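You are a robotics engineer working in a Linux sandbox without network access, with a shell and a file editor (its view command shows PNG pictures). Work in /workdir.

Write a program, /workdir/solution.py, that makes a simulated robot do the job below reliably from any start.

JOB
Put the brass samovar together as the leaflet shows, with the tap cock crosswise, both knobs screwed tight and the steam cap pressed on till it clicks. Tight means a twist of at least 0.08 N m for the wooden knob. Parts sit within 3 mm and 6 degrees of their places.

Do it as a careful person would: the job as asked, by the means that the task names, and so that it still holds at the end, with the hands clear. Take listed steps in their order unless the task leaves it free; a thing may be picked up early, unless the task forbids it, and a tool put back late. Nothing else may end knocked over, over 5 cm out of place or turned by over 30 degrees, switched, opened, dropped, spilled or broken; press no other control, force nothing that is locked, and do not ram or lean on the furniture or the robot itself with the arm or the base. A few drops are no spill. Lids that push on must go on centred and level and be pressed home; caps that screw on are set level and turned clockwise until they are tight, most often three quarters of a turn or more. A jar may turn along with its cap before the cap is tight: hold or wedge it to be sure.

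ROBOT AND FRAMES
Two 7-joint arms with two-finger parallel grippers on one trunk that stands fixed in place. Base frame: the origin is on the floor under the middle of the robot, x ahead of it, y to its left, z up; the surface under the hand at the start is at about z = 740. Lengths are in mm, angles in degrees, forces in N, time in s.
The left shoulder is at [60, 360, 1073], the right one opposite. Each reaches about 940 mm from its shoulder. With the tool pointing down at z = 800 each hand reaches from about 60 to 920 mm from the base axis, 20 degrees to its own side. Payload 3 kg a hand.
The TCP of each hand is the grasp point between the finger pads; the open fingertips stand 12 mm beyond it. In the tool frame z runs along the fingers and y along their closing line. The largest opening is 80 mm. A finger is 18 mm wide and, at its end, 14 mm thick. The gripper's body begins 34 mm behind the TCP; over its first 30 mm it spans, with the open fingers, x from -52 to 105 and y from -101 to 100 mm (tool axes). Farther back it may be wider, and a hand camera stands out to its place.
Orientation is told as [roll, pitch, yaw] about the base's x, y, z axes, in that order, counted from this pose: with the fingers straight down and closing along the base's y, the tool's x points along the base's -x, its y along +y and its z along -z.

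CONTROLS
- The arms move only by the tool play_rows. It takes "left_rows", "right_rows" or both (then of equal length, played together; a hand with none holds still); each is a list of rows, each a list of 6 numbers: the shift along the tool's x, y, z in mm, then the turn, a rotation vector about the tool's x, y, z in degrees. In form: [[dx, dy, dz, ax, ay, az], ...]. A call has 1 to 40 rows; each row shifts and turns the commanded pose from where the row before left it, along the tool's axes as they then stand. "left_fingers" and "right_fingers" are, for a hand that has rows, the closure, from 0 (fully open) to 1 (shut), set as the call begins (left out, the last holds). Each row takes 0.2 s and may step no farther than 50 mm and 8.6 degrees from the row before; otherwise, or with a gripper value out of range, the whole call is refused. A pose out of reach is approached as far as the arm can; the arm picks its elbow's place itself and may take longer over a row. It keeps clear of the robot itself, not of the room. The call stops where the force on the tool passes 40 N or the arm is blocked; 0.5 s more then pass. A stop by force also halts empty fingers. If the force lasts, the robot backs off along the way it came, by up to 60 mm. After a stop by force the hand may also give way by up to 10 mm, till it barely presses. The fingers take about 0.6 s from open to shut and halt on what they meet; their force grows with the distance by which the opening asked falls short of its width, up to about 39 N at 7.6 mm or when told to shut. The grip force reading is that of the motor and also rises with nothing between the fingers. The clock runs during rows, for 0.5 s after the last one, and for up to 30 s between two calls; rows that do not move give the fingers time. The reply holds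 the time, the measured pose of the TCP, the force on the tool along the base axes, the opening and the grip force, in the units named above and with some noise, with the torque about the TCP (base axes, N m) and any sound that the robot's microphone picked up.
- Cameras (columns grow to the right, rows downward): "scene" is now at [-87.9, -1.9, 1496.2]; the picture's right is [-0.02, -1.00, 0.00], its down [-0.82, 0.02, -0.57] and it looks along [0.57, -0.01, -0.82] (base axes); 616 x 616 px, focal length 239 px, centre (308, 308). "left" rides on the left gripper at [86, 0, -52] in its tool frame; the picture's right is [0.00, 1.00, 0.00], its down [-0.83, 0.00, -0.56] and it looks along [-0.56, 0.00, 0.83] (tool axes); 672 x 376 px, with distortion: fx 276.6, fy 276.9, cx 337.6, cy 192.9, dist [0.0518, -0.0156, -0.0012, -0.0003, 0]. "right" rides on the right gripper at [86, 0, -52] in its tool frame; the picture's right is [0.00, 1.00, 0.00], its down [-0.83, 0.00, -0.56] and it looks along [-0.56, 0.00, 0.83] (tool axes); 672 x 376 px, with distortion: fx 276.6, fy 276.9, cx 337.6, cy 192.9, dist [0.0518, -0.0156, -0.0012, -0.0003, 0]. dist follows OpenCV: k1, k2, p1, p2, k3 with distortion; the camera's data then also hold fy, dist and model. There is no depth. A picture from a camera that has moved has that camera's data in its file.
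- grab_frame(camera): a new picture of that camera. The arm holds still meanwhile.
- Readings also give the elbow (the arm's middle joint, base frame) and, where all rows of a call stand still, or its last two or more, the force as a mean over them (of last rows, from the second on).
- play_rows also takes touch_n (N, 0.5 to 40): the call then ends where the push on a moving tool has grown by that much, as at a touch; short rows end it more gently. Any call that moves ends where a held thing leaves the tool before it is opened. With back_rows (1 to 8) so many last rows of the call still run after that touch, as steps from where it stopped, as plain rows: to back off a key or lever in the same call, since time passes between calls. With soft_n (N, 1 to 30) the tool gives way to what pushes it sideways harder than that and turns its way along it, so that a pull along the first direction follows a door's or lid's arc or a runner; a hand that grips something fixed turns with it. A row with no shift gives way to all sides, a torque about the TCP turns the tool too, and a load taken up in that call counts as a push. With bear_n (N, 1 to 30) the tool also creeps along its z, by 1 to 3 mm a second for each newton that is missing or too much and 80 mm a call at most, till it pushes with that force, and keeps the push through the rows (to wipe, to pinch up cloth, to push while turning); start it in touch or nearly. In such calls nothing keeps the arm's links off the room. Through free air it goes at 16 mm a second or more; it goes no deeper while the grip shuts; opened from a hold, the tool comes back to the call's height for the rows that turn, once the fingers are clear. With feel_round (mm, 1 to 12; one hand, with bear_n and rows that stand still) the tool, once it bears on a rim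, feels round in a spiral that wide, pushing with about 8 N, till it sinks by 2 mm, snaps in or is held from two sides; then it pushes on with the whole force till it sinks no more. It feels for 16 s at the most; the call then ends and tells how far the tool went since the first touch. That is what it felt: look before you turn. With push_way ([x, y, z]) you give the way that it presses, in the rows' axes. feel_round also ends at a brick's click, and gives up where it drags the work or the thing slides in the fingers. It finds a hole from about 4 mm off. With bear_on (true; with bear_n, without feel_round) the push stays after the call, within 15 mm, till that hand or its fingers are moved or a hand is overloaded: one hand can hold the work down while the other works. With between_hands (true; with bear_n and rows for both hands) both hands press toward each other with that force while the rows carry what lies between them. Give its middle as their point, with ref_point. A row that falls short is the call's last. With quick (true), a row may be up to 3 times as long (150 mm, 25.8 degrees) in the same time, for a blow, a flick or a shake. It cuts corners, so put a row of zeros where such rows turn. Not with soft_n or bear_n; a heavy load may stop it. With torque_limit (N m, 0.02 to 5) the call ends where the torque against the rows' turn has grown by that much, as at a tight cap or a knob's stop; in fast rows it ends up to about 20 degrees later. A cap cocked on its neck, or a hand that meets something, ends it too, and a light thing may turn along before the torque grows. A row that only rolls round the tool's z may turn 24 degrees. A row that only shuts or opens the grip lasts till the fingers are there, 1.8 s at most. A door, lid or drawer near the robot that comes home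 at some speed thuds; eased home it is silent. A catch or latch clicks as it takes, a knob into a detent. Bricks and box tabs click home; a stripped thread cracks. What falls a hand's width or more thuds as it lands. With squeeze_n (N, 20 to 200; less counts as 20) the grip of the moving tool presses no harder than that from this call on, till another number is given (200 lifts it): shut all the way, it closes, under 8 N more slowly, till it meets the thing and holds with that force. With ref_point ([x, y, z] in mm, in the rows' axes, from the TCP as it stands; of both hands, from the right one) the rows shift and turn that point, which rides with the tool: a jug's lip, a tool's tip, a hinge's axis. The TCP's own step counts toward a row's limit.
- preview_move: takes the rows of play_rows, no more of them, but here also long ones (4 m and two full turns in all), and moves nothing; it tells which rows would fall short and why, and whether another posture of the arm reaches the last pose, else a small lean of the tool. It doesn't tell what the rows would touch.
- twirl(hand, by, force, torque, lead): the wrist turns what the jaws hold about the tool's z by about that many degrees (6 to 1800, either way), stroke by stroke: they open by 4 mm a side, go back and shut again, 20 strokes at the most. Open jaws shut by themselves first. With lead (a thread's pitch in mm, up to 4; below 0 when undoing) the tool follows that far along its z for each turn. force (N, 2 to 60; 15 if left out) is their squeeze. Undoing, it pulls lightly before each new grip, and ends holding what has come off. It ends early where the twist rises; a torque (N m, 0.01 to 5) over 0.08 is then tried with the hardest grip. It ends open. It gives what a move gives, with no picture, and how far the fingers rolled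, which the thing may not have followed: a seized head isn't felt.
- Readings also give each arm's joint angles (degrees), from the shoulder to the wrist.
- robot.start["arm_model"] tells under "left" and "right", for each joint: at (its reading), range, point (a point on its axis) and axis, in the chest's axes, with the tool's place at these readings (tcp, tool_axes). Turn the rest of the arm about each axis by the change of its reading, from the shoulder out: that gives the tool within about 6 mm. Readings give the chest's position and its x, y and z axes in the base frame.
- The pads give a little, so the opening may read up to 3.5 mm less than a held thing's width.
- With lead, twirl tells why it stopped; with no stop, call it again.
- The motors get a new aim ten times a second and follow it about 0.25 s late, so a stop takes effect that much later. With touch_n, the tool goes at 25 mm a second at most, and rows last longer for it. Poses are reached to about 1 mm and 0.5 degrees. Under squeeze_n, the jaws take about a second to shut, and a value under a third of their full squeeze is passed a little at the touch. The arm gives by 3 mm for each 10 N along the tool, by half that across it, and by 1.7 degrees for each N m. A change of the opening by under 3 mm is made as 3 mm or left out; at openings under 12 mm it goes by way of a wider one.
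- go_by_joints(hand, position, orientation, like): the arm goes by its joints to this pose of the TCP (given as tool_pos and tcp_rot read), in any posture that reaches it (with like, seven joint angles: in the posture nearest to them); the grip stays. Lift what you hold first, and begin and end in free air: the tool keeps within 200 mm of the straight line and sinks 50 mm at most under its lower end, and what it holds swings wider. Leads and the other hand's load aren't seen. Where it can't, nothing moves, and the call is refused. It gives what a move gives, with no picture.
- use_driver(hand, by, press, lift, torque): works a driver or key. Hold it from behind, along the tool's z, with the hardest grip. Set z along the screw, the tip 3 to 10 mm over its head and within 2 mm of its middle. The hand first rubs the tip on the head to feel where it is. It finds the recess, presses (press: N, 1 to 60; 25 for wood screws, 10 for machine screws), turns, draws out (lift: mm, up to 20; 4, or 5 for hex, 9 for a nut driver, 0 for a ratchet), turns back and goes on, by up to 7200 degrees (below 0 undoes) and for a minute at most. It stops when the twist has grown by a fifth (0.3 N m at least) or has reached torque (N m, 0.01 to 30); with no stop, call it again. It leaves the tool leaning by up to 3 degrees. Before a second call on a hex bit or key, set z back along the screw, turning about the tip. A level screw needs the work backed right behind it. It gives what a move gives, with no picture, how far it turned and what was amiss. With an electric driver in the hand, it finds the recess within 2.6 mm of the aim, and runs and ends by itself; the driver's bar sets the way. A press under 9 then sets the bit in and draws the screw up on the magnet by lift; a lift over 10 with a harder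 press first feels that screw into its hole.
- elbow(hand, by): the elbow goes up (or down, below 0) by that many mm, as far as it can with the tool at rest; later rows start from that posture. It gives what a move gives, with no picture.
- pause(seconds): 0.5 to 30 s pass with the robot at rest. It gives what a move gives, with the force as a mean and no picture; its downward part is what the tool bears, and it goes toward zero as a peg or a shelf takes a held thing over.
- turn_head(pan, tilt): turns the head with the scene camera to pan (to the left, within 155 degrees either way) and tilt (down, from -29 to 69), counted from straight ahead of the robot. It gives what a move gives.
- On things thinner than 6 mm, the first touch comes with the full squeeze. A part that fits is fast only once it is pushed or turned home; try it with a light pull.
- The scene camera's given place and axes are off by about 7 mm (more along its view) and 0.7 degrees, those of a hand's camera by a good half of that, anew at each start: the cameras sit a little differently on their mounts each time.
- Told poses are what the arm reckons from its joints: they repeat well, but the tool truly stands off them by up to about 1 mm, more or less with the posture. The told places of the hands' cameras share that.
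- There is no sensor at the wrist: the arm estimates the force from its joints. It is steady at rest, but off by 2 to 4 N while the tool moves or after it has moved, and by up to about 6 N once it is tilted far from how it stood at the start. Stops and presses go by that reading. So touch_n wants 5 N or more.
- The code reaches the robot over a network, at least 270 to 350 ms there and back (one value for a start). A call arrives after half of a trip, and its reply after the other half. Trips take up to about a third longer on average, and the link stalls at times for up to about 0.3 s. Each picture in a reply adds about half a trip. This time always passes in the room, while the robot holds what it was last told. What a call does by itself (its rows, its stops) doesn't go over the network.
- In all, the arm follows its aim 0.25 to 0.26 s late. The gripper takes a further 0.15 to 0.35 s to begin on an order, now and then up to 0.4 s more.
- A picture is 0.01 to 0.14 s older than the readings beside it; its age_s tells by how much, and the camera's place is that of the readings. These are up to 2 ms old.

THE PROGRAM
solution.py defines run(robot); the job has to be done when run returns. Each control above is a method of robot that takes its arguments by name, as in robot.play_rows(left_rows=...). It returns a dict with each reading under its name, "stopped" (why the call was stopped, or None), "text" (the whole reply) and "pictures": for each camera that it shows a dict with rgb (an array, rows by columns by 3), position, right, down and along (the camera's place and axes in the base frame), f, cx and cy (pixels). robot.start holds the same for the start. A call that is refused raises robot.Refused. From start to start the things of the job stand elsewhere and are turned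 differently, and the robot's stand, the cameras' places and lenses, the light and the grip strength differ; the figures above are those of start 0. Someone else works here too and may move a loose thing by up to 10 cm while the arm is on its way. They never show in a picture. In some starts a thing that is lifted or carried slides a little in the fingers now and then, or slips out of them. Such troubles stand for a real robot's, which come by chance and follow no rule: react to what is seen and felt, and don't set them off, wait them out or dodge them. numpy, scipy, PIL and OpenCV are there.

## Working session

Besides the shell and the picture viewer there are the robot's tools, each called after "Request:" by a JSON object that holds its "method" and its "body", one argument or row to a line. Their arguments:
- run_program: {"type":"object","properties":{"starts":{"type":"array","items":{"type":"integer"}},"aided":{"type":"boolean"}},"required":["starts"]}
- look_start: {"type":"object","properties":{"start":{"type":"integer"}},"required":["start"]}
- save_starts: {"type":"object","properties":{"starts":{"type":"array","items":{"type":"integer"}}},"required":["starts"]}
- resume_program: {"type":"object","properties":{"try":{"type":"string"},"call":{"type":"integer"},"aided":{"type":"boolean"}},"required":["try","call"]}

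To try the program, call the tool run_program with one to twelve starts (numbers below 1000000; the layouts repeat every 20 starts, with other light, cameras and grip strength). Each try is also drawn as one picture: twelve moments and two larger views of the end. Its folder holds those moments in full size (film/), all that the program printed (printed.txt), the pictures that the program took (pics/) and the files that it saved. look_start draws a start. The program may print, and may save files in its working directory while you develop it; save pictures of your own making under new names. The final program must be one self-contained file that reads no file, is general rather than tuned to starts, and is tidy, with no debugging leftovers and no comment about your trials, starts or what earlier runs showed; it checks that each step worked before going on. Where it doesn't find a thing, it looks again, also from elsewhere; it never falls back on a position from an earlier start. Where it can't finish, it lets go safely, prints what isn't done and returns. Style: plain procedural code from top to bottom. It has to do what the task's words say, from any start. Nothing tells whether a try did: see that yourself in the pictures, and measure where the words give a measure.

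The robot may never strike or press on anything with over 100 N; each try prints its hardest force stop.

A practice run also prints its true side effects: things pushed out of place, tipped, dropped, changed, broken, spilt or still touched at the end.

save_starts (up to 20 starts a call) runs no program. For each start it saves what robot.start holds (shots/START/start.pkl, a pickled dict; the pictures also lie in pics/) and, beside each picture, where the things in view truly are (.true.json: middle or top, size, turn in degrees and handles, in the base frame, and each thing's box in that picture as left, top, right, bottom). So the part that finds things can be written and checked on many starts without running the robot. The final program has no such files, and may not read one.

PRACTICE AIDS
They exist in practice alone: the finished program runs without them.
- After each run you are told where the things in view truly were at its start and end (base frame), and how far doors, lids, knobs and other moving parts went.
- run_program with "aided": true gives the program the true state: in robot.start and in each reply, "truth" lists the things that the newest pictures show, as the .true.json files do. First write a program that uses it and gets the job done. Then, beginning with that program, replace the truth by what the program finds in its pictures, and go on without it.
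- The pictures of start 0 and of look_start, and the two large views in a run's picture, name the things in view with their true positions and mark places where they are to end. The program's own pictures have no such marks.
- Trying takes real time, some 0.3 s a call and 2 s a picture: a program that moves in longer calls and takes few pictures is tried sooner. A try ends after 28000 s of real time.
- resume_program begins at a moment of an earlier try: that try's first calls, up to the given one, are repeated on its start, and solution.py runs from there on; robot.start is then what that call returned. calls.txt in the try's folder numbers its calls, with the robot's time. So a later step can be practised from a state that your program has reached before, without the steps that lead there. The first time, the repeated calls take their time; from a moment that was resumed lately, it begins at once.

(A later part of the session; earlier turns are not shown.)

```bash
cd /workdir && cat src/f_task.py
```

```text
# ---------------------------------------------------------------- taking and setting down

def squeeze(hand, part, pose, grip, width):
    """Shut the fingers on a part, farther back if they jam on its shoulder, and check that they have it."""
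    for _ in range(3):
        settle(hand, pose @ grip)
        jammed = play(hand, [STILL] * 2, 0)['stopped']
        if not jammed and -5 < reading(hand, 'opening') - width < 4:
            HELD[hand] = (part, inverse(grip))
            return
        play(hand, [STILL] * 2, opening_for(width))
        if not jammed:
            break
        grip = grip @ shift(z=-1.5)
    FITTED.discard(part)
    raise Trouble(f'the {hand} hand did not get the {part}')


def grasp(hand, part, grip, width):
    """Take hold of a part; for a loose one, after a last look that it is still there."""
    tool = POSE[part] @ grip
    travel(hand, raised(tool, 55), opening_for(width))
    if part not in FITTED:
        poses, shares = refine(standing(), {part: (1, 1, 1, 0, 0, 0)}, [snap(hand)], (3, 2))
        if shares[part] < 0.15 or length((poses[part] - POSE[part])[:2, 3]) > 2.5:
            raise Trouble(f'the {part} is no longer where it was seen')
    move(hand, raised(tool, 4), 5, touch_n=8)
    squeeze(hand, part, POSE[part], grip, width)


def pick(hand, part, grip, width):
    grasp(hand, part, grip, width)
    FITTED.discard(part)
    FAST.discard(part)
    move(hand, raised(tool_of(hand), 25), 10)


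def tool_for(hand, pose):
    """The tool pose that brings what a hand holds to a pose."""
    return pose @ inverse(HELD[hand][1])


def upright_in(hand):
    """Does a hand hold its part by the upper end?"""
    return HELD[hand][1][2, 2] < -0.8


def release(hand):
    """Open the fingers and draw them away upward."""
    del HELD[hand]
    tool = tool_of(hand)
    play(hand, [STILL] * 2, opening_for(reading(hand, 'opening')))
    slide(hand, raised(tool, 45), 15)


def lower(hand, goal, touch=6):
    """Let a held part sink till it touches; gives how far above its goal that was."""
    tool = tool_for(hand, goal)
    slide(hand, raised(tool, -6), 2, touch_n=touch)
    if reading(hand, 'opening') < 6:
        raise Trouble(f'the {HELD[hand][0]} has slipped from the {hand} hand')
    return tool_of(hand)[2, 3] - tool[2, 3]


def set_down(hand, place, slid=9):
    """Set a held part down; it may touch as much too early as it can have slid in the fingers."""
    part = HELD[hand][0]
    travel(hand, tool_for(hand, raised(place, 35)))
    if lower(hand, place) > slid:
        ROOM['clutter'] = np.vstack([ROOM['clutter'], cylinders_of(part, place)])
        raise Trouble(f'something is in the way under the {part}')
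    release(hand)
    update(part, place)


def set_aside(hand, slid=9):
    """Set what a hand holds down on a free place."""
    part = HELD[hand][0]
    rest = UPRIGHT if upright_in(hand) else rest_of(part, POSE[part])
    cylinders, width = obstacles(), opening_for(reading(hand, 'opening'))
    places = [(cost + strain(hand, tool_for(hand, place), width, cylinders, cylinders), place)
              for cost, place in spare_places(part, hand, rest)]
    cost, place = min(places, key=lambda option: option[0])
    if cost == np.inf:
        raise Trouble(f'there is no free place for the {part}')
    set_down(hand, place, slid)


def hand_over(giver):
    """Pass a part that is held by its lower end to the other hand, which takes it by its upper end."""
    taker, (part, hold) = OTHER[giver], HELD[giver]
    pose, take = meeting(giver, part, inverse(hold))
    width, views = GRIPS[kind(part)][1], []
    travel(giver, tool_for(giver, pose))
    pose = tool_of(giver) @ hold
    back = pose @ shift(z=75) @ take
    travel(taker, back @ shift(z=-45), max(45, opening_for(width)))
    for tool in (back @ turn(z=80 * SIDE[giver]), back):
        move(taker, tool, 30)
        views.append(snap(taker))
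        views[-1]['fingers'] += [(shape, tool_of(giver)) for shape in finger_pieces(reading(giver, 'opening'))]
    if reading(giver, 'opening') < 6:
        raise Trouble(f'the {part} has slipped from the {giver} hand')
    poses, shares = refine({part: pose}, {part: (2.5, 2.5, 2.5, 0.5, 0.5, 0.5)}, views, (10, 6, 4, 2.5, 2))
    if shares[part] > 0.25:
        pose = poses[part]
    move(taker, pose @ shift(z=30) @ take, 15, width=opening_for(width))
    move(taker, pose @ take, 4, touch_n=8)
    squeeze(taker, part, pose, take, width)
    del HELD[giver]
    POSE[part] = pose
    play(giver, [STILL] * 2, min(80, max(width, reading(giver, 'opening')) + 17))
    slide(giver, tool_of(giver) @ shift(z=-70), 15)
    move(taker, tool_of(taker) @ shift(z=-25), 15)
    park(giver)


def rearrange(wanted):
    """Carry a part to a free place and stand it up there. If it is hemmed in, a neighbour goes instead."""
    spot = middle_of(wanted, POSE[wanted])
    apart = {part: length((middle_of(part, pose) - spot)[:2]) - size_of(part, pose) for part, pose in loose().items()}
    for part in sorted(apart, key=apart.get):
        choice = apart[part] < 130 and plan_move(part, hands_for(POSE[part]))
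        if not choice:
            continue
        hand = choice[0]
        locate(hand, part)
        choice = plan_move(part, [hand])
        if choice:
            _, grip, width, place = choice
            pick(hand, part, grip, width)
            if place is not None:
                set_down(hand, place)
            elif upright_in(hand):
                set_aside(hand)
            else:
                hand_over(hand)
                set_aside(OTHER[hand])
            return


# ---------------------------------------------------------------- fitting

PROBES = [(0, 0)] + [(radius * np.cos(angle), radius * np.sin(angle))
                     for radius, count in ((1.2, 6), (2.4, 10), (3.6, 14))
                     for angle in np.linspace(0, 2 * np.pi, count, endpoint=False)]


def hover(hand, goal, height):
    travel(hand, tool_for(hand, raised(goal, height + 30)))
    move(hand, tool_for(hand, raised(goal, height)), 4, touch_n=7)


def insert(hand, part, goal):
    """Lower a part onto its seat, feeling round where it meets a rim. The lid's last rim is 6 mm high."""
    height = SEATS[part][2] + 6
    home = 4.5 if part in ('lid', 'crown') else min(0.75 * SEATS[part][2], 9.5)
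    hover(hand, goal, height)
    for x, y in PROBES:
        aim = shift(x, y) @ goal
        settle(hand, tool_for(hand, raised(aim, height)))
        height = lower(hand, aim, 8 if part == 'cap' else 6)
        if height < -4.5:
            raise Trouble(f'there is nothing under the {part}')
        if height < home:
            return
        height += 3
        move(hand, tool_for(hand, raised(aim, height)), 5)
    raise Trouble(f'the {part} does not go into its place')


def insert_cock(hand, goal):
    """The boiler tips under a push on its tap too light to feel, so the camera watches whether the tap gives."""
    hover(hand, goal, 27)
    for offset in (0, -1.8, 1.8, -3.6, 3.6, -5.4, 5.4):
        tool = tool_for(hand, goal @ shift(x=offset))
        settle(hand, raised(tool, 27))
        at_rest = spout_end(hand)
        if at_rest is None:
            raise Trouble('the tap is not to be seen')
        for height in (16.5, 9):
            move(hand, raised(tool, height), 2)
            end = spout_end(hand)
            if end is None or end < at_rest - 2.7:
                break
        else:
            move(hand, raised(tool, 1.2), 2)
            return
        move(hand, raised(tool, 27), 3)
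    raise Trouble('the cock does not go into the tap')


def screw_tight(hand):
    """Twirl a knob down, back on the stud's axis after each turn; tells whether it got tight."""
    axis = tool_of(hand)
    for _ in range(10):
        stopped = call('twirl', hand=hand, by=360, force=15, torque=0.13, lead=0.8)['stopped']
        if 'torque asked' in str(stopped):
            return True
        if reading(hand, 'opening') < 6:
            break
        settle(hand, tool_at((*axis[:2, 3], tool_of(hand)[2, 3]), bearing(-tool_of(hand)[:3, 0])))
    return False


def press(hand, forces):
    """Push down ever harder till there is a click, then take the push off again; tells whether it clicked."""
    for force in forces:
        if 'snap' not in LINK['heard']:
            play(hand, [STILL] * 10, bear_n=force)
    for _ in range(3):
        push = reading(hand, 'wrist_force')[2]
        if push > 4:
            slide(hand, raised(tool_of(hand), 0.3 * (push - 2)), 3)
    return 'snap' in LINK['heard']


def press_cap(hand):
    """Press the cap on in the grip or, if it takes more than the grip holds, with the shut fingertips."""
    tool = tool_of(hand)
    if press(hand, (12, 20)):
        return True
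    play(hand, [STILL] * 2, opening_for(reading(hand, 'opening')))
    slide(hand, raised(tool, 22), 10)
    play(hand, [STILL] * 2, 0)
    slide(hand, raised(tool, 22) @ shift(y=5), 5)
    return press(hand, (8, 16, 24, 30))


def fasten(hand, part, goal):
    """Make a part that is in its place fast in the way it takes, and let go of it."""
    FITTED.add(part)
    update(part, goal)
    if screw_tight(hand) if kind(part) == 'knob' else part != 'cap' or press_cap(hand):
        FAST.add(part)
    release(hand)


def put_in(hand, part, goal):
    LINK['heard'] = ''
    if part == 'cock':
        insert_cock(hand, goal)
    else:
        insert(hand, part, goal)
    fasten(hand, part, goal)


def lift_boiler_off(part):
    """Stand the boiler aside again to get at a part that has rolled under it. The crown would be in the way."""
    choice = 'crown' not in FITTED and plan_move('boiler', HANDS)
    if choice:
        hand, grip, width, place = choice
        park(OTHER[hand])
        STEPS.insert(0, 'boiler')
        pick(hand, 'boiler', grip, width)
        set_down(hand, place)
        rearrange(part)


def take_for_fitting(part):
    """Get a part from the table into a hand that can fit it: gives the hand and the part's goal."""
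    for _ in range(5):
        choice = not lies(part, POSE[part]) and plan_fitting(part, seat_of(part), HANDS)
        if not choice:
            if under_boiler(part):
                lift_boiler_off(part)
                raise Trouble(f'the {part} was out of reach under the boiler')
            rearrange(part)
            continue
        hand = choice[0]
        seat = find_seat(hand, part)
        locate(hand, part)
        choice = not lies(part, POSE[part]) and plan_fitting(part, seat, [hand])
        if choice:
            _, grip, width, goal = choice
            pick(hand, part, grip, width)
            return hand, goal
    raise Trouble(f'there is no way to take the {part}')


def put_right(hand, part):
    """Check a part on the samovar; one that is loose, turned or askew is taken hold of again and put right."""
    for tries_left in (2, 1, 0):
        fast = part in FAST or kind(part) not in ('grate', 'knob', 'cap')
        seated, straight = (fast, True) if part == 'grate' else inspect(hand, part)
        if fast and seated and straight:
            FAULTY.discard(part)
            return
        choice = tries_left and plan_fitting(part, seat_of(part), HANDS)
        if not choice:
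            break
        hand, grip, width, goal = choice
        park(OTHER[hand])
        if SEATS[part][0] == 'lid':
            grasp(hand, part, grip, width)
            fasten(hand, part, POSE[part])
        elif seated:
            grasp(hand, part, grip, width)
            follow(hand, [tool_for(hand, raised(pose, 1.5)) for pose in (POSE[part], goal)], 1)
            move(hand, tool_for(hand, goal), 1)
            fasten(hand, part, goal)
        else:
            pick(hand, part, grip, width)
            put_in(hand, part, goal)
    FAULTY.add(part)


def fit(part):
    """Fit a part, unless it is on already, and check it."""
    if part not in POSE:
        raise Trouble(f'the {part} is not to be found')
    hand = hands_for(seat_of(part))[0]
    if part not in FITTED:
        hand, goal = take_for_fitting(part)
        put_in(hand, part, goal)
    put_right(hand, part)
    if SEATS[part][0] == 'lid':
        SHAPES['lid'] += [piece(shape['colour'], shape['points'] + SEATS[part][1]) for shape in SHAPES[kind(part)]]
        del POSE[part]


# ---------------------------------------------------------------- the job

def prepare_site():
    """Stand the foot where both arms reach it, with room all round."""
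    def choose(hands):
        choice = plan('foot', grips('foot', POSE['foot'], True), spins('foot', ROOM['site']), hands)
        if not choice:
            raise Trouble('the foot cannot be taken where it is')
        return choice

    ROOM['site'] = choose_site()
    for part in 2 * in_the_way(ROOM['site']):
        if part in in_the_way(ROOM['site']):
            rearrange(part)
    if length((ROOM['site'] - POSE['foot'])[:2, 3]) > 5:
        hand = choose(HANDS)[0]
        locate(hand, 'foot')
        _, grip, width, place = choose([hand])
        pick(hand, 'foot', grip, width)
        set_down(hand, place)


def assemble():
    """Go on with the leaflet from where the work stands."""
    for part in {'foot', 'boiler'} - set(POSE):
        raise Trouble(f'the {part} is not to be found')
    if 'boiler' not in FITTED:
        prepare_site()
    while STEPS:
        fit(STEPS[0])
        del STEPS[0]


def note_drop(hand):
    """A part that has slipped out right over its seat counts as being on it, till a look tells otherwise."""
    part, hold = HELD.pop(hand)
    pose = tool_of(hand) @ hold
    if part == STEPS[0] and length((pose - seat_of(part))[:2, 3]) < 15:
        FITTED.add(part)
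        update(part, shift(*seat_of(part)[:3, 3]) @ turn(z=bearing(pose[:3, 0])))


def let_go():
    """Get both hands free and clear, setting down what they hold."""
    call('pause', seconds=1.5)
    for hand in sorted(HANDS, key=lambda hand: hand in HELD):
        if hand in HELD and reading(hand, 'opening') < 6:
            note_drop(hand)
        if hand in HELD and HELD[hand][0] in FITTED:
            release(hand)
        elif tool_of(hand)[2, 3] < 1060:
            slide(hand, raised(tool_of(hand), 55) if hand in HELD else tool_of(hand) @ shift(z=-55), 10)
    for hand in list(HELD):
        park(OTHER[hand])
        set_aside(hand, 27)
    for hand in HANDS:
        park(hand)


def run(robot):
    LINK.update(robot=robot, readings=robot.start, heard='')
    ROOM['clutter'] = np.zeros((0, 4))
    # Screwing and pressing can turn the lid and the cock, so these two are checked again.
    STEPS[:] = ['grate', 'boiler', 'cock', 'lid', 'knob 1', 'knob 2', 'cap', 'lid', 'cock',
                'crown', 'teapot', 'teapot lid', 'cock']
    troubles = []
    while STEPS and len(troubles) < 24:
        try:
            if troubles:
                let_go()
            take_stock()
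            assemble()
        except Exception as trouble:
            print(trouble)
            troubles.append(str(trouble))
            if troubles[-5:].count(str(trouble)) == 5:
                break
    try:
        let_go()
    except Exception as trouble:
        print(trouble)
    undone = [part for part in SEATS if part in STEPS or part in FAULTY]
    print('not done: ' + ', '.join(undone) if undone else 'the samovar is put together')
```

```bash
cd /workdir && cat src/a_base.py src/b_parts.py src/c_motion.py
```

```text
"""Put the brass samovar together with two arms and their hand cameras.

Poses are 4 x 4 matrices in the base frame; lengths are in mm and angles in degrees.
"""
from contextlib import suppress

import cv2
import numpy as np
from scipy.ndimage import distance_transform_edt, map_coordinates
from scipy.optimize import least_squares
from scipy.spatial import ConvexHull
from scipy.spatial.transform import Rotation

HANDS = ('left', 'right')
SIDE = {'left': 1, 'right': -1}
OTHER = {'left': 'right', 'right': 'left'}
TABLE = 740.0

LINK = {}       # the robot and its newest readings
AIM = {}        # hand -> the pose that it was last sent to, while it is known
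HELD = {}       # hand -> (part, the part's pose in the tool frame)
POSE = {}       # part -> the pose in which it rests, or rested last
STEPS = []      # the parts that are yet to be fitted or checked, in order
FITTED = set()  # the parts that are on the samovar
FAST = set()    # the parts that were felt or heard to go home
FAULTY = set()  # the fitted parts that could not be put right
ROOM = {}       # the table's top, what else stands on it, and the samovar's site
MOUNT = {}      # hand -> the correction of its camera's told pose
GAINS = {}      # hand -> the white balance of its camera
BIAS = {}       # hand -> the correction of its told position


class Trouble(Exception):
    """A step did not work out."""


# ---------------------------------------------------------------- geometry

def shift(x=0.0, y=0.0, z=0.0):
    pose = np.eye(4)
    pose[:3, 3] = x, y, z
    return pose


def turn(x=0.0, y=0.0, z=0.0):
    """The pose that a rotation vector gives."""
    pose = np.eye(4)
    pose[:3, :3] = cv2.Rodrigues(np.radians([x, y, z]))[0]
    return pose


def inverse(pose):
    return np.linalg.inv(pose)


def apply(pose, points):
    return np.asarray(points, float) @ pose[:3, :3].T + pose[:3, 3]


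def rotation_of(pose):
    return Rotation.from_matrix(pose[:3, :3]).as_rotvec(degrees=True)


def length(vector):
    return np.linalg.norm(vector, axis=-1)


def wrap(angle):
    return (angle + 180) % 360 - 180


def bearing(vector):
    return np.degrees(np.arctan2(vector[1], vector[0]))


def lean_of(pose):
    """How far a pose's z axis leans from the vertical."""
    return np.degrees(np.arccos(min(1.0, abs(pose[2, 2]))))


def nudge(pose, change, pivot=None):
    """Shift a pose and turn it about a pivot (its own origin if none), both in base axes."""
    pivot = pose[:3, 3] if pivot is None else pivot
    return shift(*pivot + change[:3]) @ turn(*change[3:]) @ shift(*-pivot) @ pose


def raised(pose, height):
    return shift(z=height) @ pose


UPRIGHT = np.eye(4)
DOWN = turn(y=180)
CAMERA = shift(86.4, 0, -52.1) @ turn(y=-34.2) @ turn(z=90)     # in the tool frame


def tool_at(point, yaw=0.0, tilt=0.0):
    return shift(*point) @ turn(z=yaw) @ turn(y=tilt) @ DOWN


# ---------------------------------------------------------------- the parts' shapes

def block(xs, ys, zs):
    return np.array([(x, y, z) for x in xs for y in ys for z in zs], float)


def lathe(*profile, x=0.0, y=0.0):
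    """Points on a turned surface, from (radius, height) pairs."""
    count = 48 if max(radius for radius, _ in profile) > 15 else 24
    angles = np.linspace(0, 2 * np.pi, count, endpoint=False)
    return np.array([(x + radius * np.cos(a), y + radius * np.sin(a), z)
                     for radius, z in profile for a in angles])


def disc(radius, z, x=0.0):
    return lathe((radius, z), (radius, z + 0.1), x=x)


def rod(start, end, radius):
    axis = np.subtract(end, start)
    ring = lathe((radius, 0))[::2, :2] @ np.linalg.svd([axis])[2][1:]
    return np.vstack([ring + start, ring + end])


def piece(colour, points, label=''):
    """A convex piece of one colour; a hole is a dark disc."""
    faces = np.unique(ConvexHull(points).equations.round(3), axis=0)
    return {'colour': colour, 'points': points, 'faces': faces, 'label': label}


# Every part stands on its origin. On the finished samovar all x axes point the way of the tap.
SHAPES = {
    'foot': [piece('brass', lathe((65.6, 0.5), (65.6, 7.5), (38, 27))),
             piece('brass', lathe((35.5, 24), (35.5, 61.5))),
             piece('hole', disc(30.7, 60.8))],
    'grate': [piece('iron', lathe((29.6, 0.5), (29.6, 3.5))),
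              piece('iron', lathe((6, 3), (7.5, 18), (7.5, 25.5)))],
    'boiler': [piece('brass', lathe((41, 0), (48, 8), (69.5, 42), (77.7, 72), (78.7, 92), (73, 125))),
               piece('copper', lathe((23.5, 126), (23.5, 168))),
               piece('hole', disc(19.8, 168), 'chimney'),
               piece('brass', rod((68, 0, 40), (114, 0, 40), 6.7)),
               piece('brass', lathe((11, 25), (11, 53.3), x=122.5), 'socket'),
               piece('hole', disc(6.5, 53.3, x=122.5), 'socket'),
               piece('brass', rod((134, 0, 40), (150, 0, 38), 5)),
               piece('brass', rod((151, 0, 37), (155, 0, 15), 4.5)),
               piece('wood', rod((-22, 108, 109), (22, 108, 109), 7.3)),
               piece('wood', rod((-22, -108, 109), (22, -108, 109), 7.3))],
    'cock': [piece('brass', lathe((5.6, 1), (5.9, 22))),
             piece('brass', lathe((9.3, 22.3), (9.3, 26))),
             piece('brass', np.array([(x, side * y, z) for x in (-2.8, 2.8) for side in (-1, 1)
                                      for y, z in ((5, 26), (16, 36), (19, 48), (10, 58))], float))],
    'lid': [piece('brass', lathe((65, 0.5), (73.2, 6.5), (73.2, 10.3))),
            piece('brass', lathe((28, 10), (28, 29))),
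            piece('steel', lathe((2.6, 11), (2.6, 21), y=58), 'stud 1'),
            piece('steel', lathe((2.6, 11), (2.6, 21), y=-58), 'stud 2'),
            piece('brass', lathe((4.3, 11), (4.3, 21), x=-56), 'vent'),
            piece('hole', disc(1.8, 21, x=-56), 'vent')],
    'knob': [piece('wood', lathe((6.7, 0.3), (6.9, 13))),
             piece('wood', lathe((6.7, 12), (10.1, 19), (9.8, 30.7), (6.7, 34.3)))],
    'cap': [piece('copper', lathe((7.8, 0.2), (7.8, 16.3), (2.3, 19.3))),
            piece('copper', lathe((2.2, 19), (2.2, 23)))],
    'crown': [piece('brass', lathe((28.7, 0.5), (29.5, 26), (29.5, 39.6))),
              piece('hole', disc(18.8, 29))],
    'teapot': [piece('china', lathe((24, 0.5), (24, 11))),
               piece('china', lathe((25, 10), (38, 21), (40.5, 34), (37, 47), (25, 60))),
               piece('china', lathe((24, 58), (24, 71.7))),
               piece('hole', disc(20.2, 71.7)),
               piece('china', rod((0, -36, 28), (0, -57, 37), 6)),
               piece('china', rod((0, -57, 38), (0, -63, 59), 5.6)),
               piece('china', rod((0, -62, 56), (0, -72, 66), 5.2)),
               piece('china', rod((0, 34, 52), (0, 56, 56), 4.3)),
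               piece('china', rod((0, 56, 56), (0, 65, 44), 4.3)),
               piece('china', rod((0, 65, 44), (0, 52, 29), 4.3))],
    'teapot lid': [piece('china', lathe((19.7, 0), (19.7, 6))),
                   piece('red', lathe((24.2, 6), (24.2, 8.5), (6, 15))),
                   piece('china', lathe((5, 15), (7.7, 20), (7.7, 28), (5, 30)))],
    'block': [piece('wood', block((-22, 22), (-22, 22), (0, 30)))],
}

# For finding a part: its colour, the height and radius of its bulk, and the yaws worth trying.
BULK = {'boiler': ('brass', 80, 70, range(0, 360, 8)),
        'lid': ('brass', 10, 68, [0]),
        'foot': ('brass', 12, 58, [0]),
        'teapot': ('china', 42, 34, range(0, 360, 10)),
        'block': ('wood', 25, 20, range(0, 90, 15)),
        'crown': ('brass', 25, 28, [0]),
        'grate': ('iron', 3, 28, [0]),
        'teapot lid': ('red', 9, 22, [0]),
        'cock': ('brass', 40, 9, range(0, 180, 15)),
        'knob': ('wood', 24, 9, [0]),
        'cap': ('copper', 12, 7, [0])}

# The ways in which a part can lie on its side or on its head, with its bulk over the origin.
LYING = {'knob': [shift(z=height) @ turn(y=tilt) @ shift(z=-19)
                  for tilt, height in ((92, 10.5), (79.5, 10.5), (142, 15.7), (180, 15.3))],
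         'cap': [shift(z=8) @ turn(y=90) @ shift(z=-10)],
         'cock': [shift(z=6.3) @ turn(y=101.5) @ shift(z=-40)],
         'crown': [shift(z=29.2) @ turn(y=87) @ shift(z=-20), shift(z=39.8) @ turn(y=180)],
         'teapot': [shift(z=38) @ turn(y=tilt) @ turn(z=roll) @ shift(z=-35)
                    for tilt, roll in ((57, 48), (57, 132), (118, 18), (118, 162))]}

# For taking a part upright: the height of the TCP on it, and its width there.
GRIPS = {'foot': (50, 72), 'grate': (20, 14.6), 'boiler': (153, 47), 'cock': (46, 37), 'lid': (31, 55.6),
         'knob': (31, 19.2), 'cap': (20.5, 15), 'crown': (35, 58), 'teapot': (75.5, 47.6),
         'teapot lid': (29, 15)}

# For taking it lying: the same at its lower end and at its middle, and its length if it has flat ends.
SIDE_GRIPS = {'knob': ((2, 13), (17.3, 20), 34), 'cap': ((-3, 15), (11.6, 15), 23),
              'cock': ((4, 11.4), (12, 11.4), None), 'crown': ((5, 57.6), (20, 58), None),
              'teapot': ((-1.5, 47.6), (None, None), None)}

# In the leaflet's order: what a part goes on, its place there, how deep it goes in, what marks the spot.
SEATS = {'grate': ('foot', (0, 0, 46), 16, None),
         'boiler': ('foot', (0, 0, 54), 8, None),
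         'cock': ('boiler', (122.5, 0, 32), 21, 'socket'),
         'lid': ('boiler', (0, 0, 119), 45, 'chimney'),
         'knob 1': ('lid', (0, 58, 11), 11, 'stud 1'),
         'knob 2': ('lid', (0, -58, 11), 11, 'stud 2'),
         'cap': ('lid', (-56, 0, 11), 10, 'vent'),
         'crown': ('boiler', (0, 0, 148), 20, 'chimney'),
         'teapot': ('crown', (0, 0, 30), 10, None),
         'teapot lid': ('teapot', (0, 0, 66.5), 6, None)}


def kind(part):
    return part.rstrip(' 12')


def lies(part, pose):
    return kind(part) in LYING and pose[2, 2] < 0.7


def rests(part):
    return [UPRIGHT, *LYING.get(kind(part), [])]


def rest_of(part, pose):
    """The way of resting on the table that comes nearest to a pose."""
    return min(rests(part), key=lambda rest: length((rest - pose)[2, :3]))


def resting(rest, x, y, yaw):
    return shift(x, y, TABLE) @ turn(z=yaw) @ rest

# ---------------------------------------------------------------- the arms' shape and reach

HAND_BODY = np.vstack([
    block((-14, 14), np.linspace(-101, 101, 15), [-34]),
    block((-30, 30), np.linspace(-101, 101, 11), [-95]),
    block((-52, -32), (-17, 0, 17), (-38, -80)),
    block([91], (-23, 0, 23), [-46]), block([73], (-23, 0, 23), [-59]),
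    block([112], (-23, 0, 23), [-75]), block([50], (-15, 15), [-78])])
STILL = [0.0] * 6


def shoulder(hand):
    return np.array([60.0, 360.0 * SIDE[hand], 1073.0])


def hands_for(pose):
    """Both hands, first the one for which a place is at the easier distance."""
    return sorted(HANDS, key=lambda hand: abs(length((pose[:3, 3] - shoulder(hand))[:2]) - 500))


def posture(hand, tool):
    """With the elbow up: wrist, elbow, whether the wrist can bend that way, and its roll."""
    axis = tool[:3, 2]
    knuckle = tool[:3, 3] - 207 * axis
    ahead = np.cross(axis, np.cross(knuckle - shoulder(hand), (0, 0, -1)))
    offset = ahead = ahead / length(ahead)
    for _ in range(3):
        wrist = knuckle - 88 * offset
        span = wrist - shoulder(hand)
        flat = np.array([span[0], span[1], 0]) / length(span[:2])
        slope = np.arctan2(span[2], length(span[:2]))
        cosine = (392.7 ** 2 + span @ span - 326.6 ** 2) / (2 * 392.7 * length(span))
        slope -= np.arccos(np.clip(cosine, -1, 1))
        elbow = wrist - 392.7 * (flat * np.cos(slope) + (0, 0, np.sin(slope)))
        forearm = flat * np.cos(slope - 0.21) + (0, 0, np.sin(slope - 0.21))
        across = forearm - axis * (forearm @ axis)
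        offset = across / length(across) if length(across - ahead * (across @ ahead)) > 0.07 else ahead
    bend = np.degrees(np.arctan2(forearm @ offset, forearm @ axis))
    roll = SIDE[hand] * np.degrees(np.arctan2(-offset @ tool[:3, 1], -offset @ tool[:3, 0]))
    return wrist, elbow, -18 < bend < 165 and offset @ ahead > 0.3, wrap(roll + 45) - 45


def stretch(hand, tool):
    return length(posture(hand, tool)[0] - shoulder(hand))


def in_reach(hand, tool):
    wrist, _, bends, roll = posture(hand, tool)
    return 235 < length(wrist - shoulder(hand)) < 706 and bends and -192 < roll < 104


def balls_at(points, radius):
    """Balls as rows of x, y, z and radius."""
    points = np.reshape(points, (-1, 3))
    return np.c_[points, np.full(len(points), radius)]


def finger_balls(tool, width):
    near = block((-9, 0, 9), (width / 2, width / 2 + 14), (12, -9))
    near = np.vstack([near, block((-10, 10), [width / 2 + 26], [-26])])
    return balls_at(apply(tool, np.vstack([near, near * (1, -1, 1)])), 1)


def arm_balls(hand, tool):
    """Balls that cover hand, wrist and forearm, with a margin."""
    wrist, elbow, _, _ = posture(hand, tool)
    return np.vstack([balls_at(apply(tool, HAND_BODY), 4),
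                      balls_at(apply(tool, block([0], [0], (-125, -165, -207))), 58),
                      balls_at(wrist + np.linspace(0, 1, 9)[:, None] * (elbow - wrist), 72)])


def gap(balls, cylinders):
    """The least distance, up to 60 mm, between balls and upright cylinders (x, y, radius, top)."""
    low, high = (balls[:, :3] - balls[:, 3:]).min(0) - 60, (balls[:, :3] + balls[:, 3:]).max(0) + 60
    near = ((cylinders[:, :2] + cylinders[:, 2:3] > low[:2]) & (cylinders[:, :2] - cylinders[:, 2:3] < high[:2]))
    cylinders = cylinders[near.all(1) & (cylinders[:, 3] > low[2])]
    aside = np.hypot(balls[:, :1] - cylinders[:, 0], balls[:, 1:2] - cylinders[:, 1]) - cylinders[:, 2]
    above = balls[:, 2:3] - cylinders[:, 3]
    apart = np.where((aside > 0) & (above > 0), np.hypot(aside, above), np.maximum(aside, above))
    return (apart - balls[:, 3:]).min(initial=60)


# ---------------------------------------------------------------- moving

def call(control, **arguments):
    reply = getattr(LINK['robot'], control)(**arguments)
    if 'left_tool_pos' in reply:
        LINK['readings'] = reply
        LINK['heard'] += str(reply.get('heard', ''))
    return reply


def reading(hand, name):
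    return LINK['readings'][hand + '_' + name]


def tool_of(hand):
    pose = shift(*BIAS.get(hand, np.zeros(3)) + reading(hand, 'tool_pos'))
    pose[:3, :3] = Rotation.from_euler('xyz', reading(hand, 'tcp_rot'), degrees=True).as_matrix()
    return pose @ DOWN


def play(hand, rows, width=None, **options):
    """Play rows, however many; gives the last reply."""
    if width is not None:
        options[hand + '_fingers'] = float(np.clip(1 - width / 80, 0, 1))
    for first in range(0, len(rows), 40):
        reply = call('play_rows', **{hand + '_rows': rows[first:first + 40]}, **options)
        if reply['stopped']:
            break
    return reply


def rows_along(poses, step):
    """Rows that lead through the poses. They are given in tenths; each makes up for the last one's rounding."""
    rows, here = [], poses[0]
    for start, end in zip(poses, poses[1:]):
        way, spin = (end - start)[:3, 3], rotation_of(inverse(start) @ end)
        count = int(max(length(way) / step, length(spin) / 8.3)) + 1
        for share in np.arange(1, count + 1) / count:
            change = inverse(here) @ shift(*way * share) @ start @ turn(*spin * share)
            rows.append([round(float(value), 1) for value in (*change[:3, 3], *rotation_of(change))])
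            here = here @ shift(*rows[-1][:3]) @ turn(*rows[-1][3:])
    return rows


def miss(hand, goal):
    """How far the tool is from a goal, a degree counting as 2 mm."""
    error = inverse(tool_of(hand)) @ goal
    return max(length(error[:3, 3]), 2 * length(rotation_of(error)))


def origin(hand):
    """Where the next rows start from. The joints' play is averaged out; a load's sag is not."""
    if hand not in AIM or miss(hand, AIM[hand]) > 1.5:
        return tool_of(hand)
    error = inverse(AIM[hand]) @ tool_of(hand)
    return AIM[hand] @ nudge(np.eye(4), 0.4 * np.r_[error[:3, 3], rotation_of(error)])


def follow(hand, poses, step, **options):
    """Go through the poses; gives why the move was stopped, or None."""
    stopped = play(hand, rows_along([origin(hand), *poses], step) + [STILL], **options)['stopped']
    AIM[hand] = tool_of(hand) if stopped else poses[-1]
    return stopped


def slide(hand, goal, step, **options):
    return follow(hand, [goal], step, **options)


def move(hand, goal, step, **options):
    """A straight move that nothing should stop."""
    stopped = slide(hand, goal, step, **options)
    if stopped:
        raise Trouble(f'the {hand} hand was stopped ({stopped})')


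def settle(hand, goal):
    """Take out what is left of the way to a pose in free air."""
    for limit in (0.5, 0.7, 0.9):
        if miss(hand, goal) > limit:
            move(hand, goal, 10)
    if miss(hand, goal) > 2.5:
        raise Trouble(f'the {hand} hand does not get to its goal')


def polar(hand, tool, roll):
    """A tool pose as bearing and distance from the shoulder, height, lean and unwound yaw."""
    away = tool[:3, 3] - shoulder(hand)
    hinge = np.cross((0, 0, -1), tool[:3, 2])
    lean = hinge * np.degrees(np.arccos(np.clip(-tool[2, 2], -1, 1))) / max(length(hinge), 1e-9)
    yaw = bearing(-(turn(*-lean) @ tool)[:3, 0])
    wound = bearing(away) + SIDE[hand] * roll
    return np.array([bearing(away), length(away[:2]), tool[2, 3], *lean[:2], wound + wrap(yaw - wound)])


def from_polar(hand, values):
    """The tool pose for polar values, drawn in or out to where the arm reaches."""
    angle, distance, height, lean_x, lean_y, yaw = values
    outward = np.array([np.cos(np.radians(angle)), np.sin(np.radians(angle)), 0])
    tool = turn(lean_x, lean_y) @ turn(z=yaw) @ DOWN
    tool[:3, 3] = shoulder(hand) * (1, 1, 0) + distance * outward + (0, 0, height)
    for _ in range(2):
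        reach = stretch(hand, tool)
        tool[:3, 3] += outward * (np.clip(reach, 230, 708) - reach)
    return tool


def route(hand, goal, height, step):
    """Poses that rise to a height, swing round the shoulder and come down on the goal."""
    start = polar(hand, tool_of(hand), reading(hand, 'joint angles')[6])
    end = polar(hand, goal, posture(hand, goal)[3])
    corners = [start, start.copy(), end.copy(), end]
    corners[1][2] = corners[2][2] = height
    poses = []
    for here, there in zip(corners, corners[1:]):
        change = there - here
        way = length([np.radians(change[0]) * max(here[1], there[1]), change[1], change[2]])
        count = int(np.ceil(max((way - 1) / (0.95 * step), length(change[3:]) / 8, 0)))
        poses += [from_polar(hand, here + change * k / count) for k in range(1, count + 1)]
    return poses[:-1] + [goal]
```

```bash
cd /workdir && cat src/e_look.py
```

```text
# ---------------------------------------------------------------- looking

LEVEL = (4, 4, 2, 0, 0, 0)
TURNING = (4, 4, 2, 0, 0, 5)
ANY_WAY = (3, 3, 3, 3, 3, 5)
ROUND = ('lid', 'foot', 'crown', 'teapot lid', 'grate')
LARGEST_FIRST = ('boiler', 'lid', 'foot', 'teapot', 'block', 'crown', 'grate', 'teapot lid', 'cock',
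                 'knob 2', 'knob 1', 'cap')


def snap(hand):
    """A view from a hand's camera. Its told place is steadier than the tool's, and so corrects that."""
    view = make_view(hand, call('grab_frame', camera=hand)['pictures'][hand], reading(hand, 'opening'))
    BIAS[hand] = BIAS.get(hand, 0) + 0.25 * (view['tool'] - tool_of(hand))[:3, 3]
    return view


def look(hand, point, rolls=(90, -90)):
    """Views of a point from close above. Opposite views cancel what is left of the mount's error."""
    park(OTHER[hand])
    away, cylinders = point - shoulder(hand), obstacles()
    for height in np.arange(point[2] + 70, 1250, 15):
        tools = {roll: from_polar(hand, (bearing(away), length(away[:2]), height, 0, 0,
                                         bearing(away) + SIDE[hand] * roll)) for roll in range(-90, 91, 30)}
        if min(clearance(hand, tool, cylinders) for tool in tools.values()) > 22:
            break
    views = []
    for roll in rolls if reading(hand, 'joint angles')[6] > 0 else rolls[::-1]:
        travel(hand, tools[roll], 80)
        views.append(snap(hand))
    return views


def top_of(part):
    return np.append(middle_of(part, POSE[part])[:2], cylinders_of(part, POSE[part])[:, 3].max())


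def variants(part, pose):
    """A pose on the table and, if that is easily mistaken for it, the one that points the other way."""
    if part in ('boiler', 'teapot') or lean_of(pose) > 45:
        return [pose, nudge(pose, np.array([0, 0, 0, 0, 0, 180]), middle_of(part, pose))]
    if part == 'crown':
        return [pose, nudge(pose, np.array([0, 0, 0, 180, 0, 0]), middle_of(part, pose))]
    return [pose]


def turn_lid(pose, known, views):
    """The lid's pose, turned so that its studs and then its vent lie where the views show them."""
    def best(poses, label):
        return max(poses, key=lambda trial: contrast('lid', {**known, 'lid': trial}, views, label))

    pose = best([pose @ turn(z=yaw) for yaw in np.arange(0, 180, 2)], 'stud')
    pose = refine({**known, 'lid': pose}, {'lid': (0, 0, 0, 0, 0, 2)}, views, (3, 2), 'stud')[0]['lid']
    return best([pose @ turn(z=yaw) for yaw in (0, 178, 179, 180, 181, 182, -2, -1, 1, 2)], 'vent')


def fit_on_table(part, pose, known, views):
    """The exact pose of a part on the table from the nearest views, and the share of its outline seen."""
    near = sorted(views, key=lambda view: length(view['camera'][:3, 3] - pose[:3, 3]))[:6]
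    freedom = LEVEL if part in ROUND and not lies(part, pose) else TURNING
    poses, shares = refine({**known, part: pose}, {part: freedom}, near, (9, 6, 4, 2.5, 2))
    return raised(poses[part], TABLE + rest_of(part, pose)[2, 3] - poses[part][2, 3]), shares[part]


def candidates(part, views, known, region):
    return [option for rest in rests(part) for option in search(part, rest, views, known, region)[:2]]


def identify(part, views, known, region, belief=None):
    """The pose of a part within a region of the table, or None; an earlier belief has to be clearly beaten."""
    found = candidates(part, views, known, region)
    least = max([0.15] + [0.6 * score for score, _ in found])
    fits = [fit_on_table(part, variant, known, views)
            for score, pose in found if score > least for variant in variants(part, pose)]
    needed = {'knob': 0.56, 'cap': 0.56, 'cock': 0.5, 'crown': 0.42}.get(kind(part), 0.33)
    if belief is not None:
        pose, share = fit_on_table(part, belief, known, views)
        fits.append((pose, share + 0.04))
        needed *= 0.75
    return max([(None, needed), *fits], key=lambda fit: fit[1])[0]


def survey(turn_by):
    """Views of the whole table from both hands."""
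    views = []
    height = max(1075, obstacles()[:, 3].max(initial=0) + 45)
    for hand in HANDS:
        park(OTHER[hand])
        for x, y, tilt in ((430, 130, 10), (630, 130, 5), (630, 420, 5), (430, 420, 10)):
            travel(hand, tool_at((x, y * SIDE[hand], height), -turn_by * SIDE[hand], tilt), 80)
            views.append(snap(hand))
    park('right')
    return views


def find_samovar(views):
    """Follow the samovar if it has been pushed along the table."""
    if refine(standing(), {'boiler': TURNING}, views, (9, 6, 4, 2.5, 2))[1]['boiler'] < 0.35:
        region = length((GROUND - POSE['boiler'][:3, 3])[..., :2]) < 150
        found = search('boiler', shift(*SEATS['boiler'][1]), views, standing('foot', *FITTED), region)
        for _, pose in found[:1]:
            update('foot', shift(*(pose - POSE['boiler'])[:2, 3]) @ POSE['foot'])


def on_seat(part):
    """Was the part that is being fitted last known to be at its seat?"""
    return (part == STEPS[0] and part in POSE and SEATS[part][0] in POSE
            and length((POSE[part] - seat_of(part))[:3, 3]) < 25)


def find_parts(views):
    """Find all loose parts anew. One that was put on the samovar and is not on the table is still there."""
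    known = {}
    if 'boiler' in FITTED:
        find_samovar(views)
        known = {part: POSE[part] for part in POSE if part == 'foot' or part in FITTED}
    for part in LARGEST_FIRST:
        if part not in known and part not in FITTED:
            pose = identify(part, views, known, ROOM['top'])
            if pose is not None:
                update(part, pose)
            elif on_seat(part):
                FITTED.add(part)
            else:
                POSE.pop(part, None)
        if part in POSE:
            known[part] = POSE[part]
    ROOM['clutter'] = map_clutter(views)


def missing():
    return [part for part in ('foot', *SEATS) if part not in POSE and part not in FITTED]


def look_closer(views):
    """Views from close above the spots that look most like a missing part."""
    found = [(score, middle_of(part, pose)) for part in missing()
             for score, pose in candidates(part, views, standing(), ROOM['top'])]
    spots = []
    for _, (x, y, _) in sorted(found, key=lambda option: -option[0]):
        spot = np.array([x, y, TABLE + 50])
        if all(length(spot - other) > 50 for other in spots):
            spots.append(spot)
    return [view for spot in spots[:2] for view in look(hands_for(shift(*spot))[0], spot)]


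def calibrate(views):
    """Correct the cameras' mounts by the round parts on the table."""
    known = standing()
    freedom = {part: (10, 10, 0, 0, 0, 0) for part in ROUND if part in known}
    if not freedom:
        raise Trouble('none of the round parts is to be seen')
    POSE.update(refine(known, freedom, views, (12, 8, 5, 3, 2), tune=HANDS)[0])


def take_stock():
    """Survey the table, closer and from other angles while a part is missing; the first survey also calibrates."""
    views, first = [], not ROOM.get('calibrated')
    for turn_by in (0, 45, -45):
        views += survey(turn_by)
        if first and not turn_by:
            ROOM['top'] = table_top(views)
            ROOM['inland'] = distance_transform_edt(np.pad(ROOM['top'], 1))[1:-1, 1:-1]
            POSE.clear()
            for part in ('boiler', 'lid', 'foot'):
                POSE.update({part: pose for _, pose in search(part, UPRIGHT, views, standing(), ROOM['top'])[:1]})
            calibrate(views)
        find_parts(views)
        if missing():
            views += look_closer(views)
            find_parts(views)
        if not missing():
            break
    if first:
        for hand in HANDS:
            part = min((part for part in ROUND if part in POSE),
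                       key=lambda part: abs(length((POSE[part][:3, 3] - shoulder(hand))[:2]) - 480))
            views += look(hand, top_of(part), (90, 0, -90))
        calibrate(views)
        POSE.update({part: fit_on_table(part, pose, standing(), views)[0] for part, pose in POSE.items()})
        ROOM['calibrated'] = True


def locate(hand, part):
    """Measure a loose part from close by, following it if it has been moved a little."""
    for _ in range(3):
        expected, known = middle_of(part, POSE[part]), standing(part)
        views = look(hand, top_of(part))
        region = ROOM['top'] & (length((GROUND - expected)[..., :2]) < 140)
        pose = identify(part, views, known, region, POSE[part])
        if pose is None:
            break
        update(part, turn_lid(pose, known, views) if part == 'lid' else pose)
        if length((middle_of(part, pose) - expected)[:2]) < 20:
            return
    raise Trouble(f'the {part} is not where it was')


def freedom_of(support):
    return TURNING if support in ('boiler', 'lid', 'teapot') else LEVEL


def seat_of(part):
    """Where a part belongs. Tightening the knobs drags the lid clockwise, so it goes on a little short."""
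    lead = 2.5 if part == 'lid' and 'knob 2' not in FITTED else 0
    return POSE[SEATS[part][0]] @ shift(*SEATS[part][1]) @ turn(z=lead)


def find_seat(hand, part):
    """Measure the place where a part is to go."""
    support, offset, entry, label = SEATS[part]
    views = look(hand, seat_of(part)[:3, 3] + (0, 0, entry))
    known, shares = refine(standing(part, 'grate'), {support: freedom_of(support)}, views, (10, 6, 4, 2.5, 2))
    if shares[support] < 0.2:
        raise Trouble(f'the {support} is not where it was')
    update(support, raised(known[support], POSE[support][2, 3] - known[support][2, 3]))
    if label:
        known, shares = refine(known, {support: (1.5, 1.5, 1, 0, 0, 0)}, views, (4, 2.5, 2), label)
        if shares[support] < 0.25:
            raise Trouble(f'the place for the {part} is not to be seen')
    seat = seat_of(part)
    seat[:2, 3] = apply(known[support], offset)[:2]
    return seat


def guesses(part, askew):
    """The parts' poses as they should be and as they may be: with the lid dragged round, or the part askew."""
    known = standing()
    if SEATS[part][0] == 'lid':
        lids = [known['lid'] @ turn(z=yaw) for yaw in (0, -5, -10, -15, 5)]
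        return [{**known, 'lid': lid, part: lid @ inverse(known['lid']) @ known[part]} for lid in lids]
    poses = [known[part] @ turn(z=way) @ shift(x=lean / 2, z=lean / 3) @ turn(y=lean) @ turn(z=-way)
             for way in range(0, 360, 30) for lean in (9, 18) if askew]
    return [{**known, part: pose} for pose in (known[part], *poses)]


def inspect(hand, part):
    """Measure a part on the samovar: is it down in its place, and does it point the right way?"""
    support = SEATS[part][0]
    for rolls, askew in (((90, -90), False), ((60, 0, -60), True)):
        views = look(hand, top_of(part), rolls)
        reaches = (12, 8, 6, 4, 2.5, 2) if askew else (8, 6, 4, 2.5, 2)
        fits = [refine(guess, {part: ANY_WAY, support: freedom_of(support)}, views, reaches)
                for guess in guesses(part, askew)]
        poses, shares = max(fits, key=lambda fit: sum(fit[1].values()))
        if shares[part] > 0.3:
            break
    else:
        FITTED.discard(part)
        raise Trouble(f'the {part} is not on the {support}')
    update(support, raised(poses[support], POSE[support][2, 3] - poses[support][2, 3]))
    error = inverse(raised(seat_of(part), (poses[support] - POSE[support])[2, 3])) @ poses[part]
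    # A knob or the cap hides its own mark on the lid, and the cock's flat plate shows its height poorly.
    seated = (length(error[:2, 3]) < (8 if support == 'lid' else 3.5) and lean_of(error) < 6
              and -5 < error[2, 3] < (6.5 if part == 'cock' else 3))
    yaw = bearing(error[:3, 0]) if part in ('boiler', 'cock', 'lid', 'teapot') else 0
    update(part, seat_of(part) @ (shift(*error[:2, 3]) @ turn(z=yaw) if seated else error))
    return seated, part == 'boiler' or abs(wrap(2 * yaw) / 2) < 3.2


def spout_end(hand):
    """The height on the boiler at which a hand's camera, in front of the tap, sees the spout end."""
    view, heights = snap(hand), np.arange(24, -2, -0.5)
    pixels = project(view, apply(POSE['boiler'], block([157], (-1.5, 0, 1.5), heights)))
    profile = sample(view['edges']['brass'], pixels).reshape(3, -1).mean(0)
    falls = profile[:-2] - profile[2:]
    return heights[1 + falls.argmax()] if falls.max() > 0.07 else None
```

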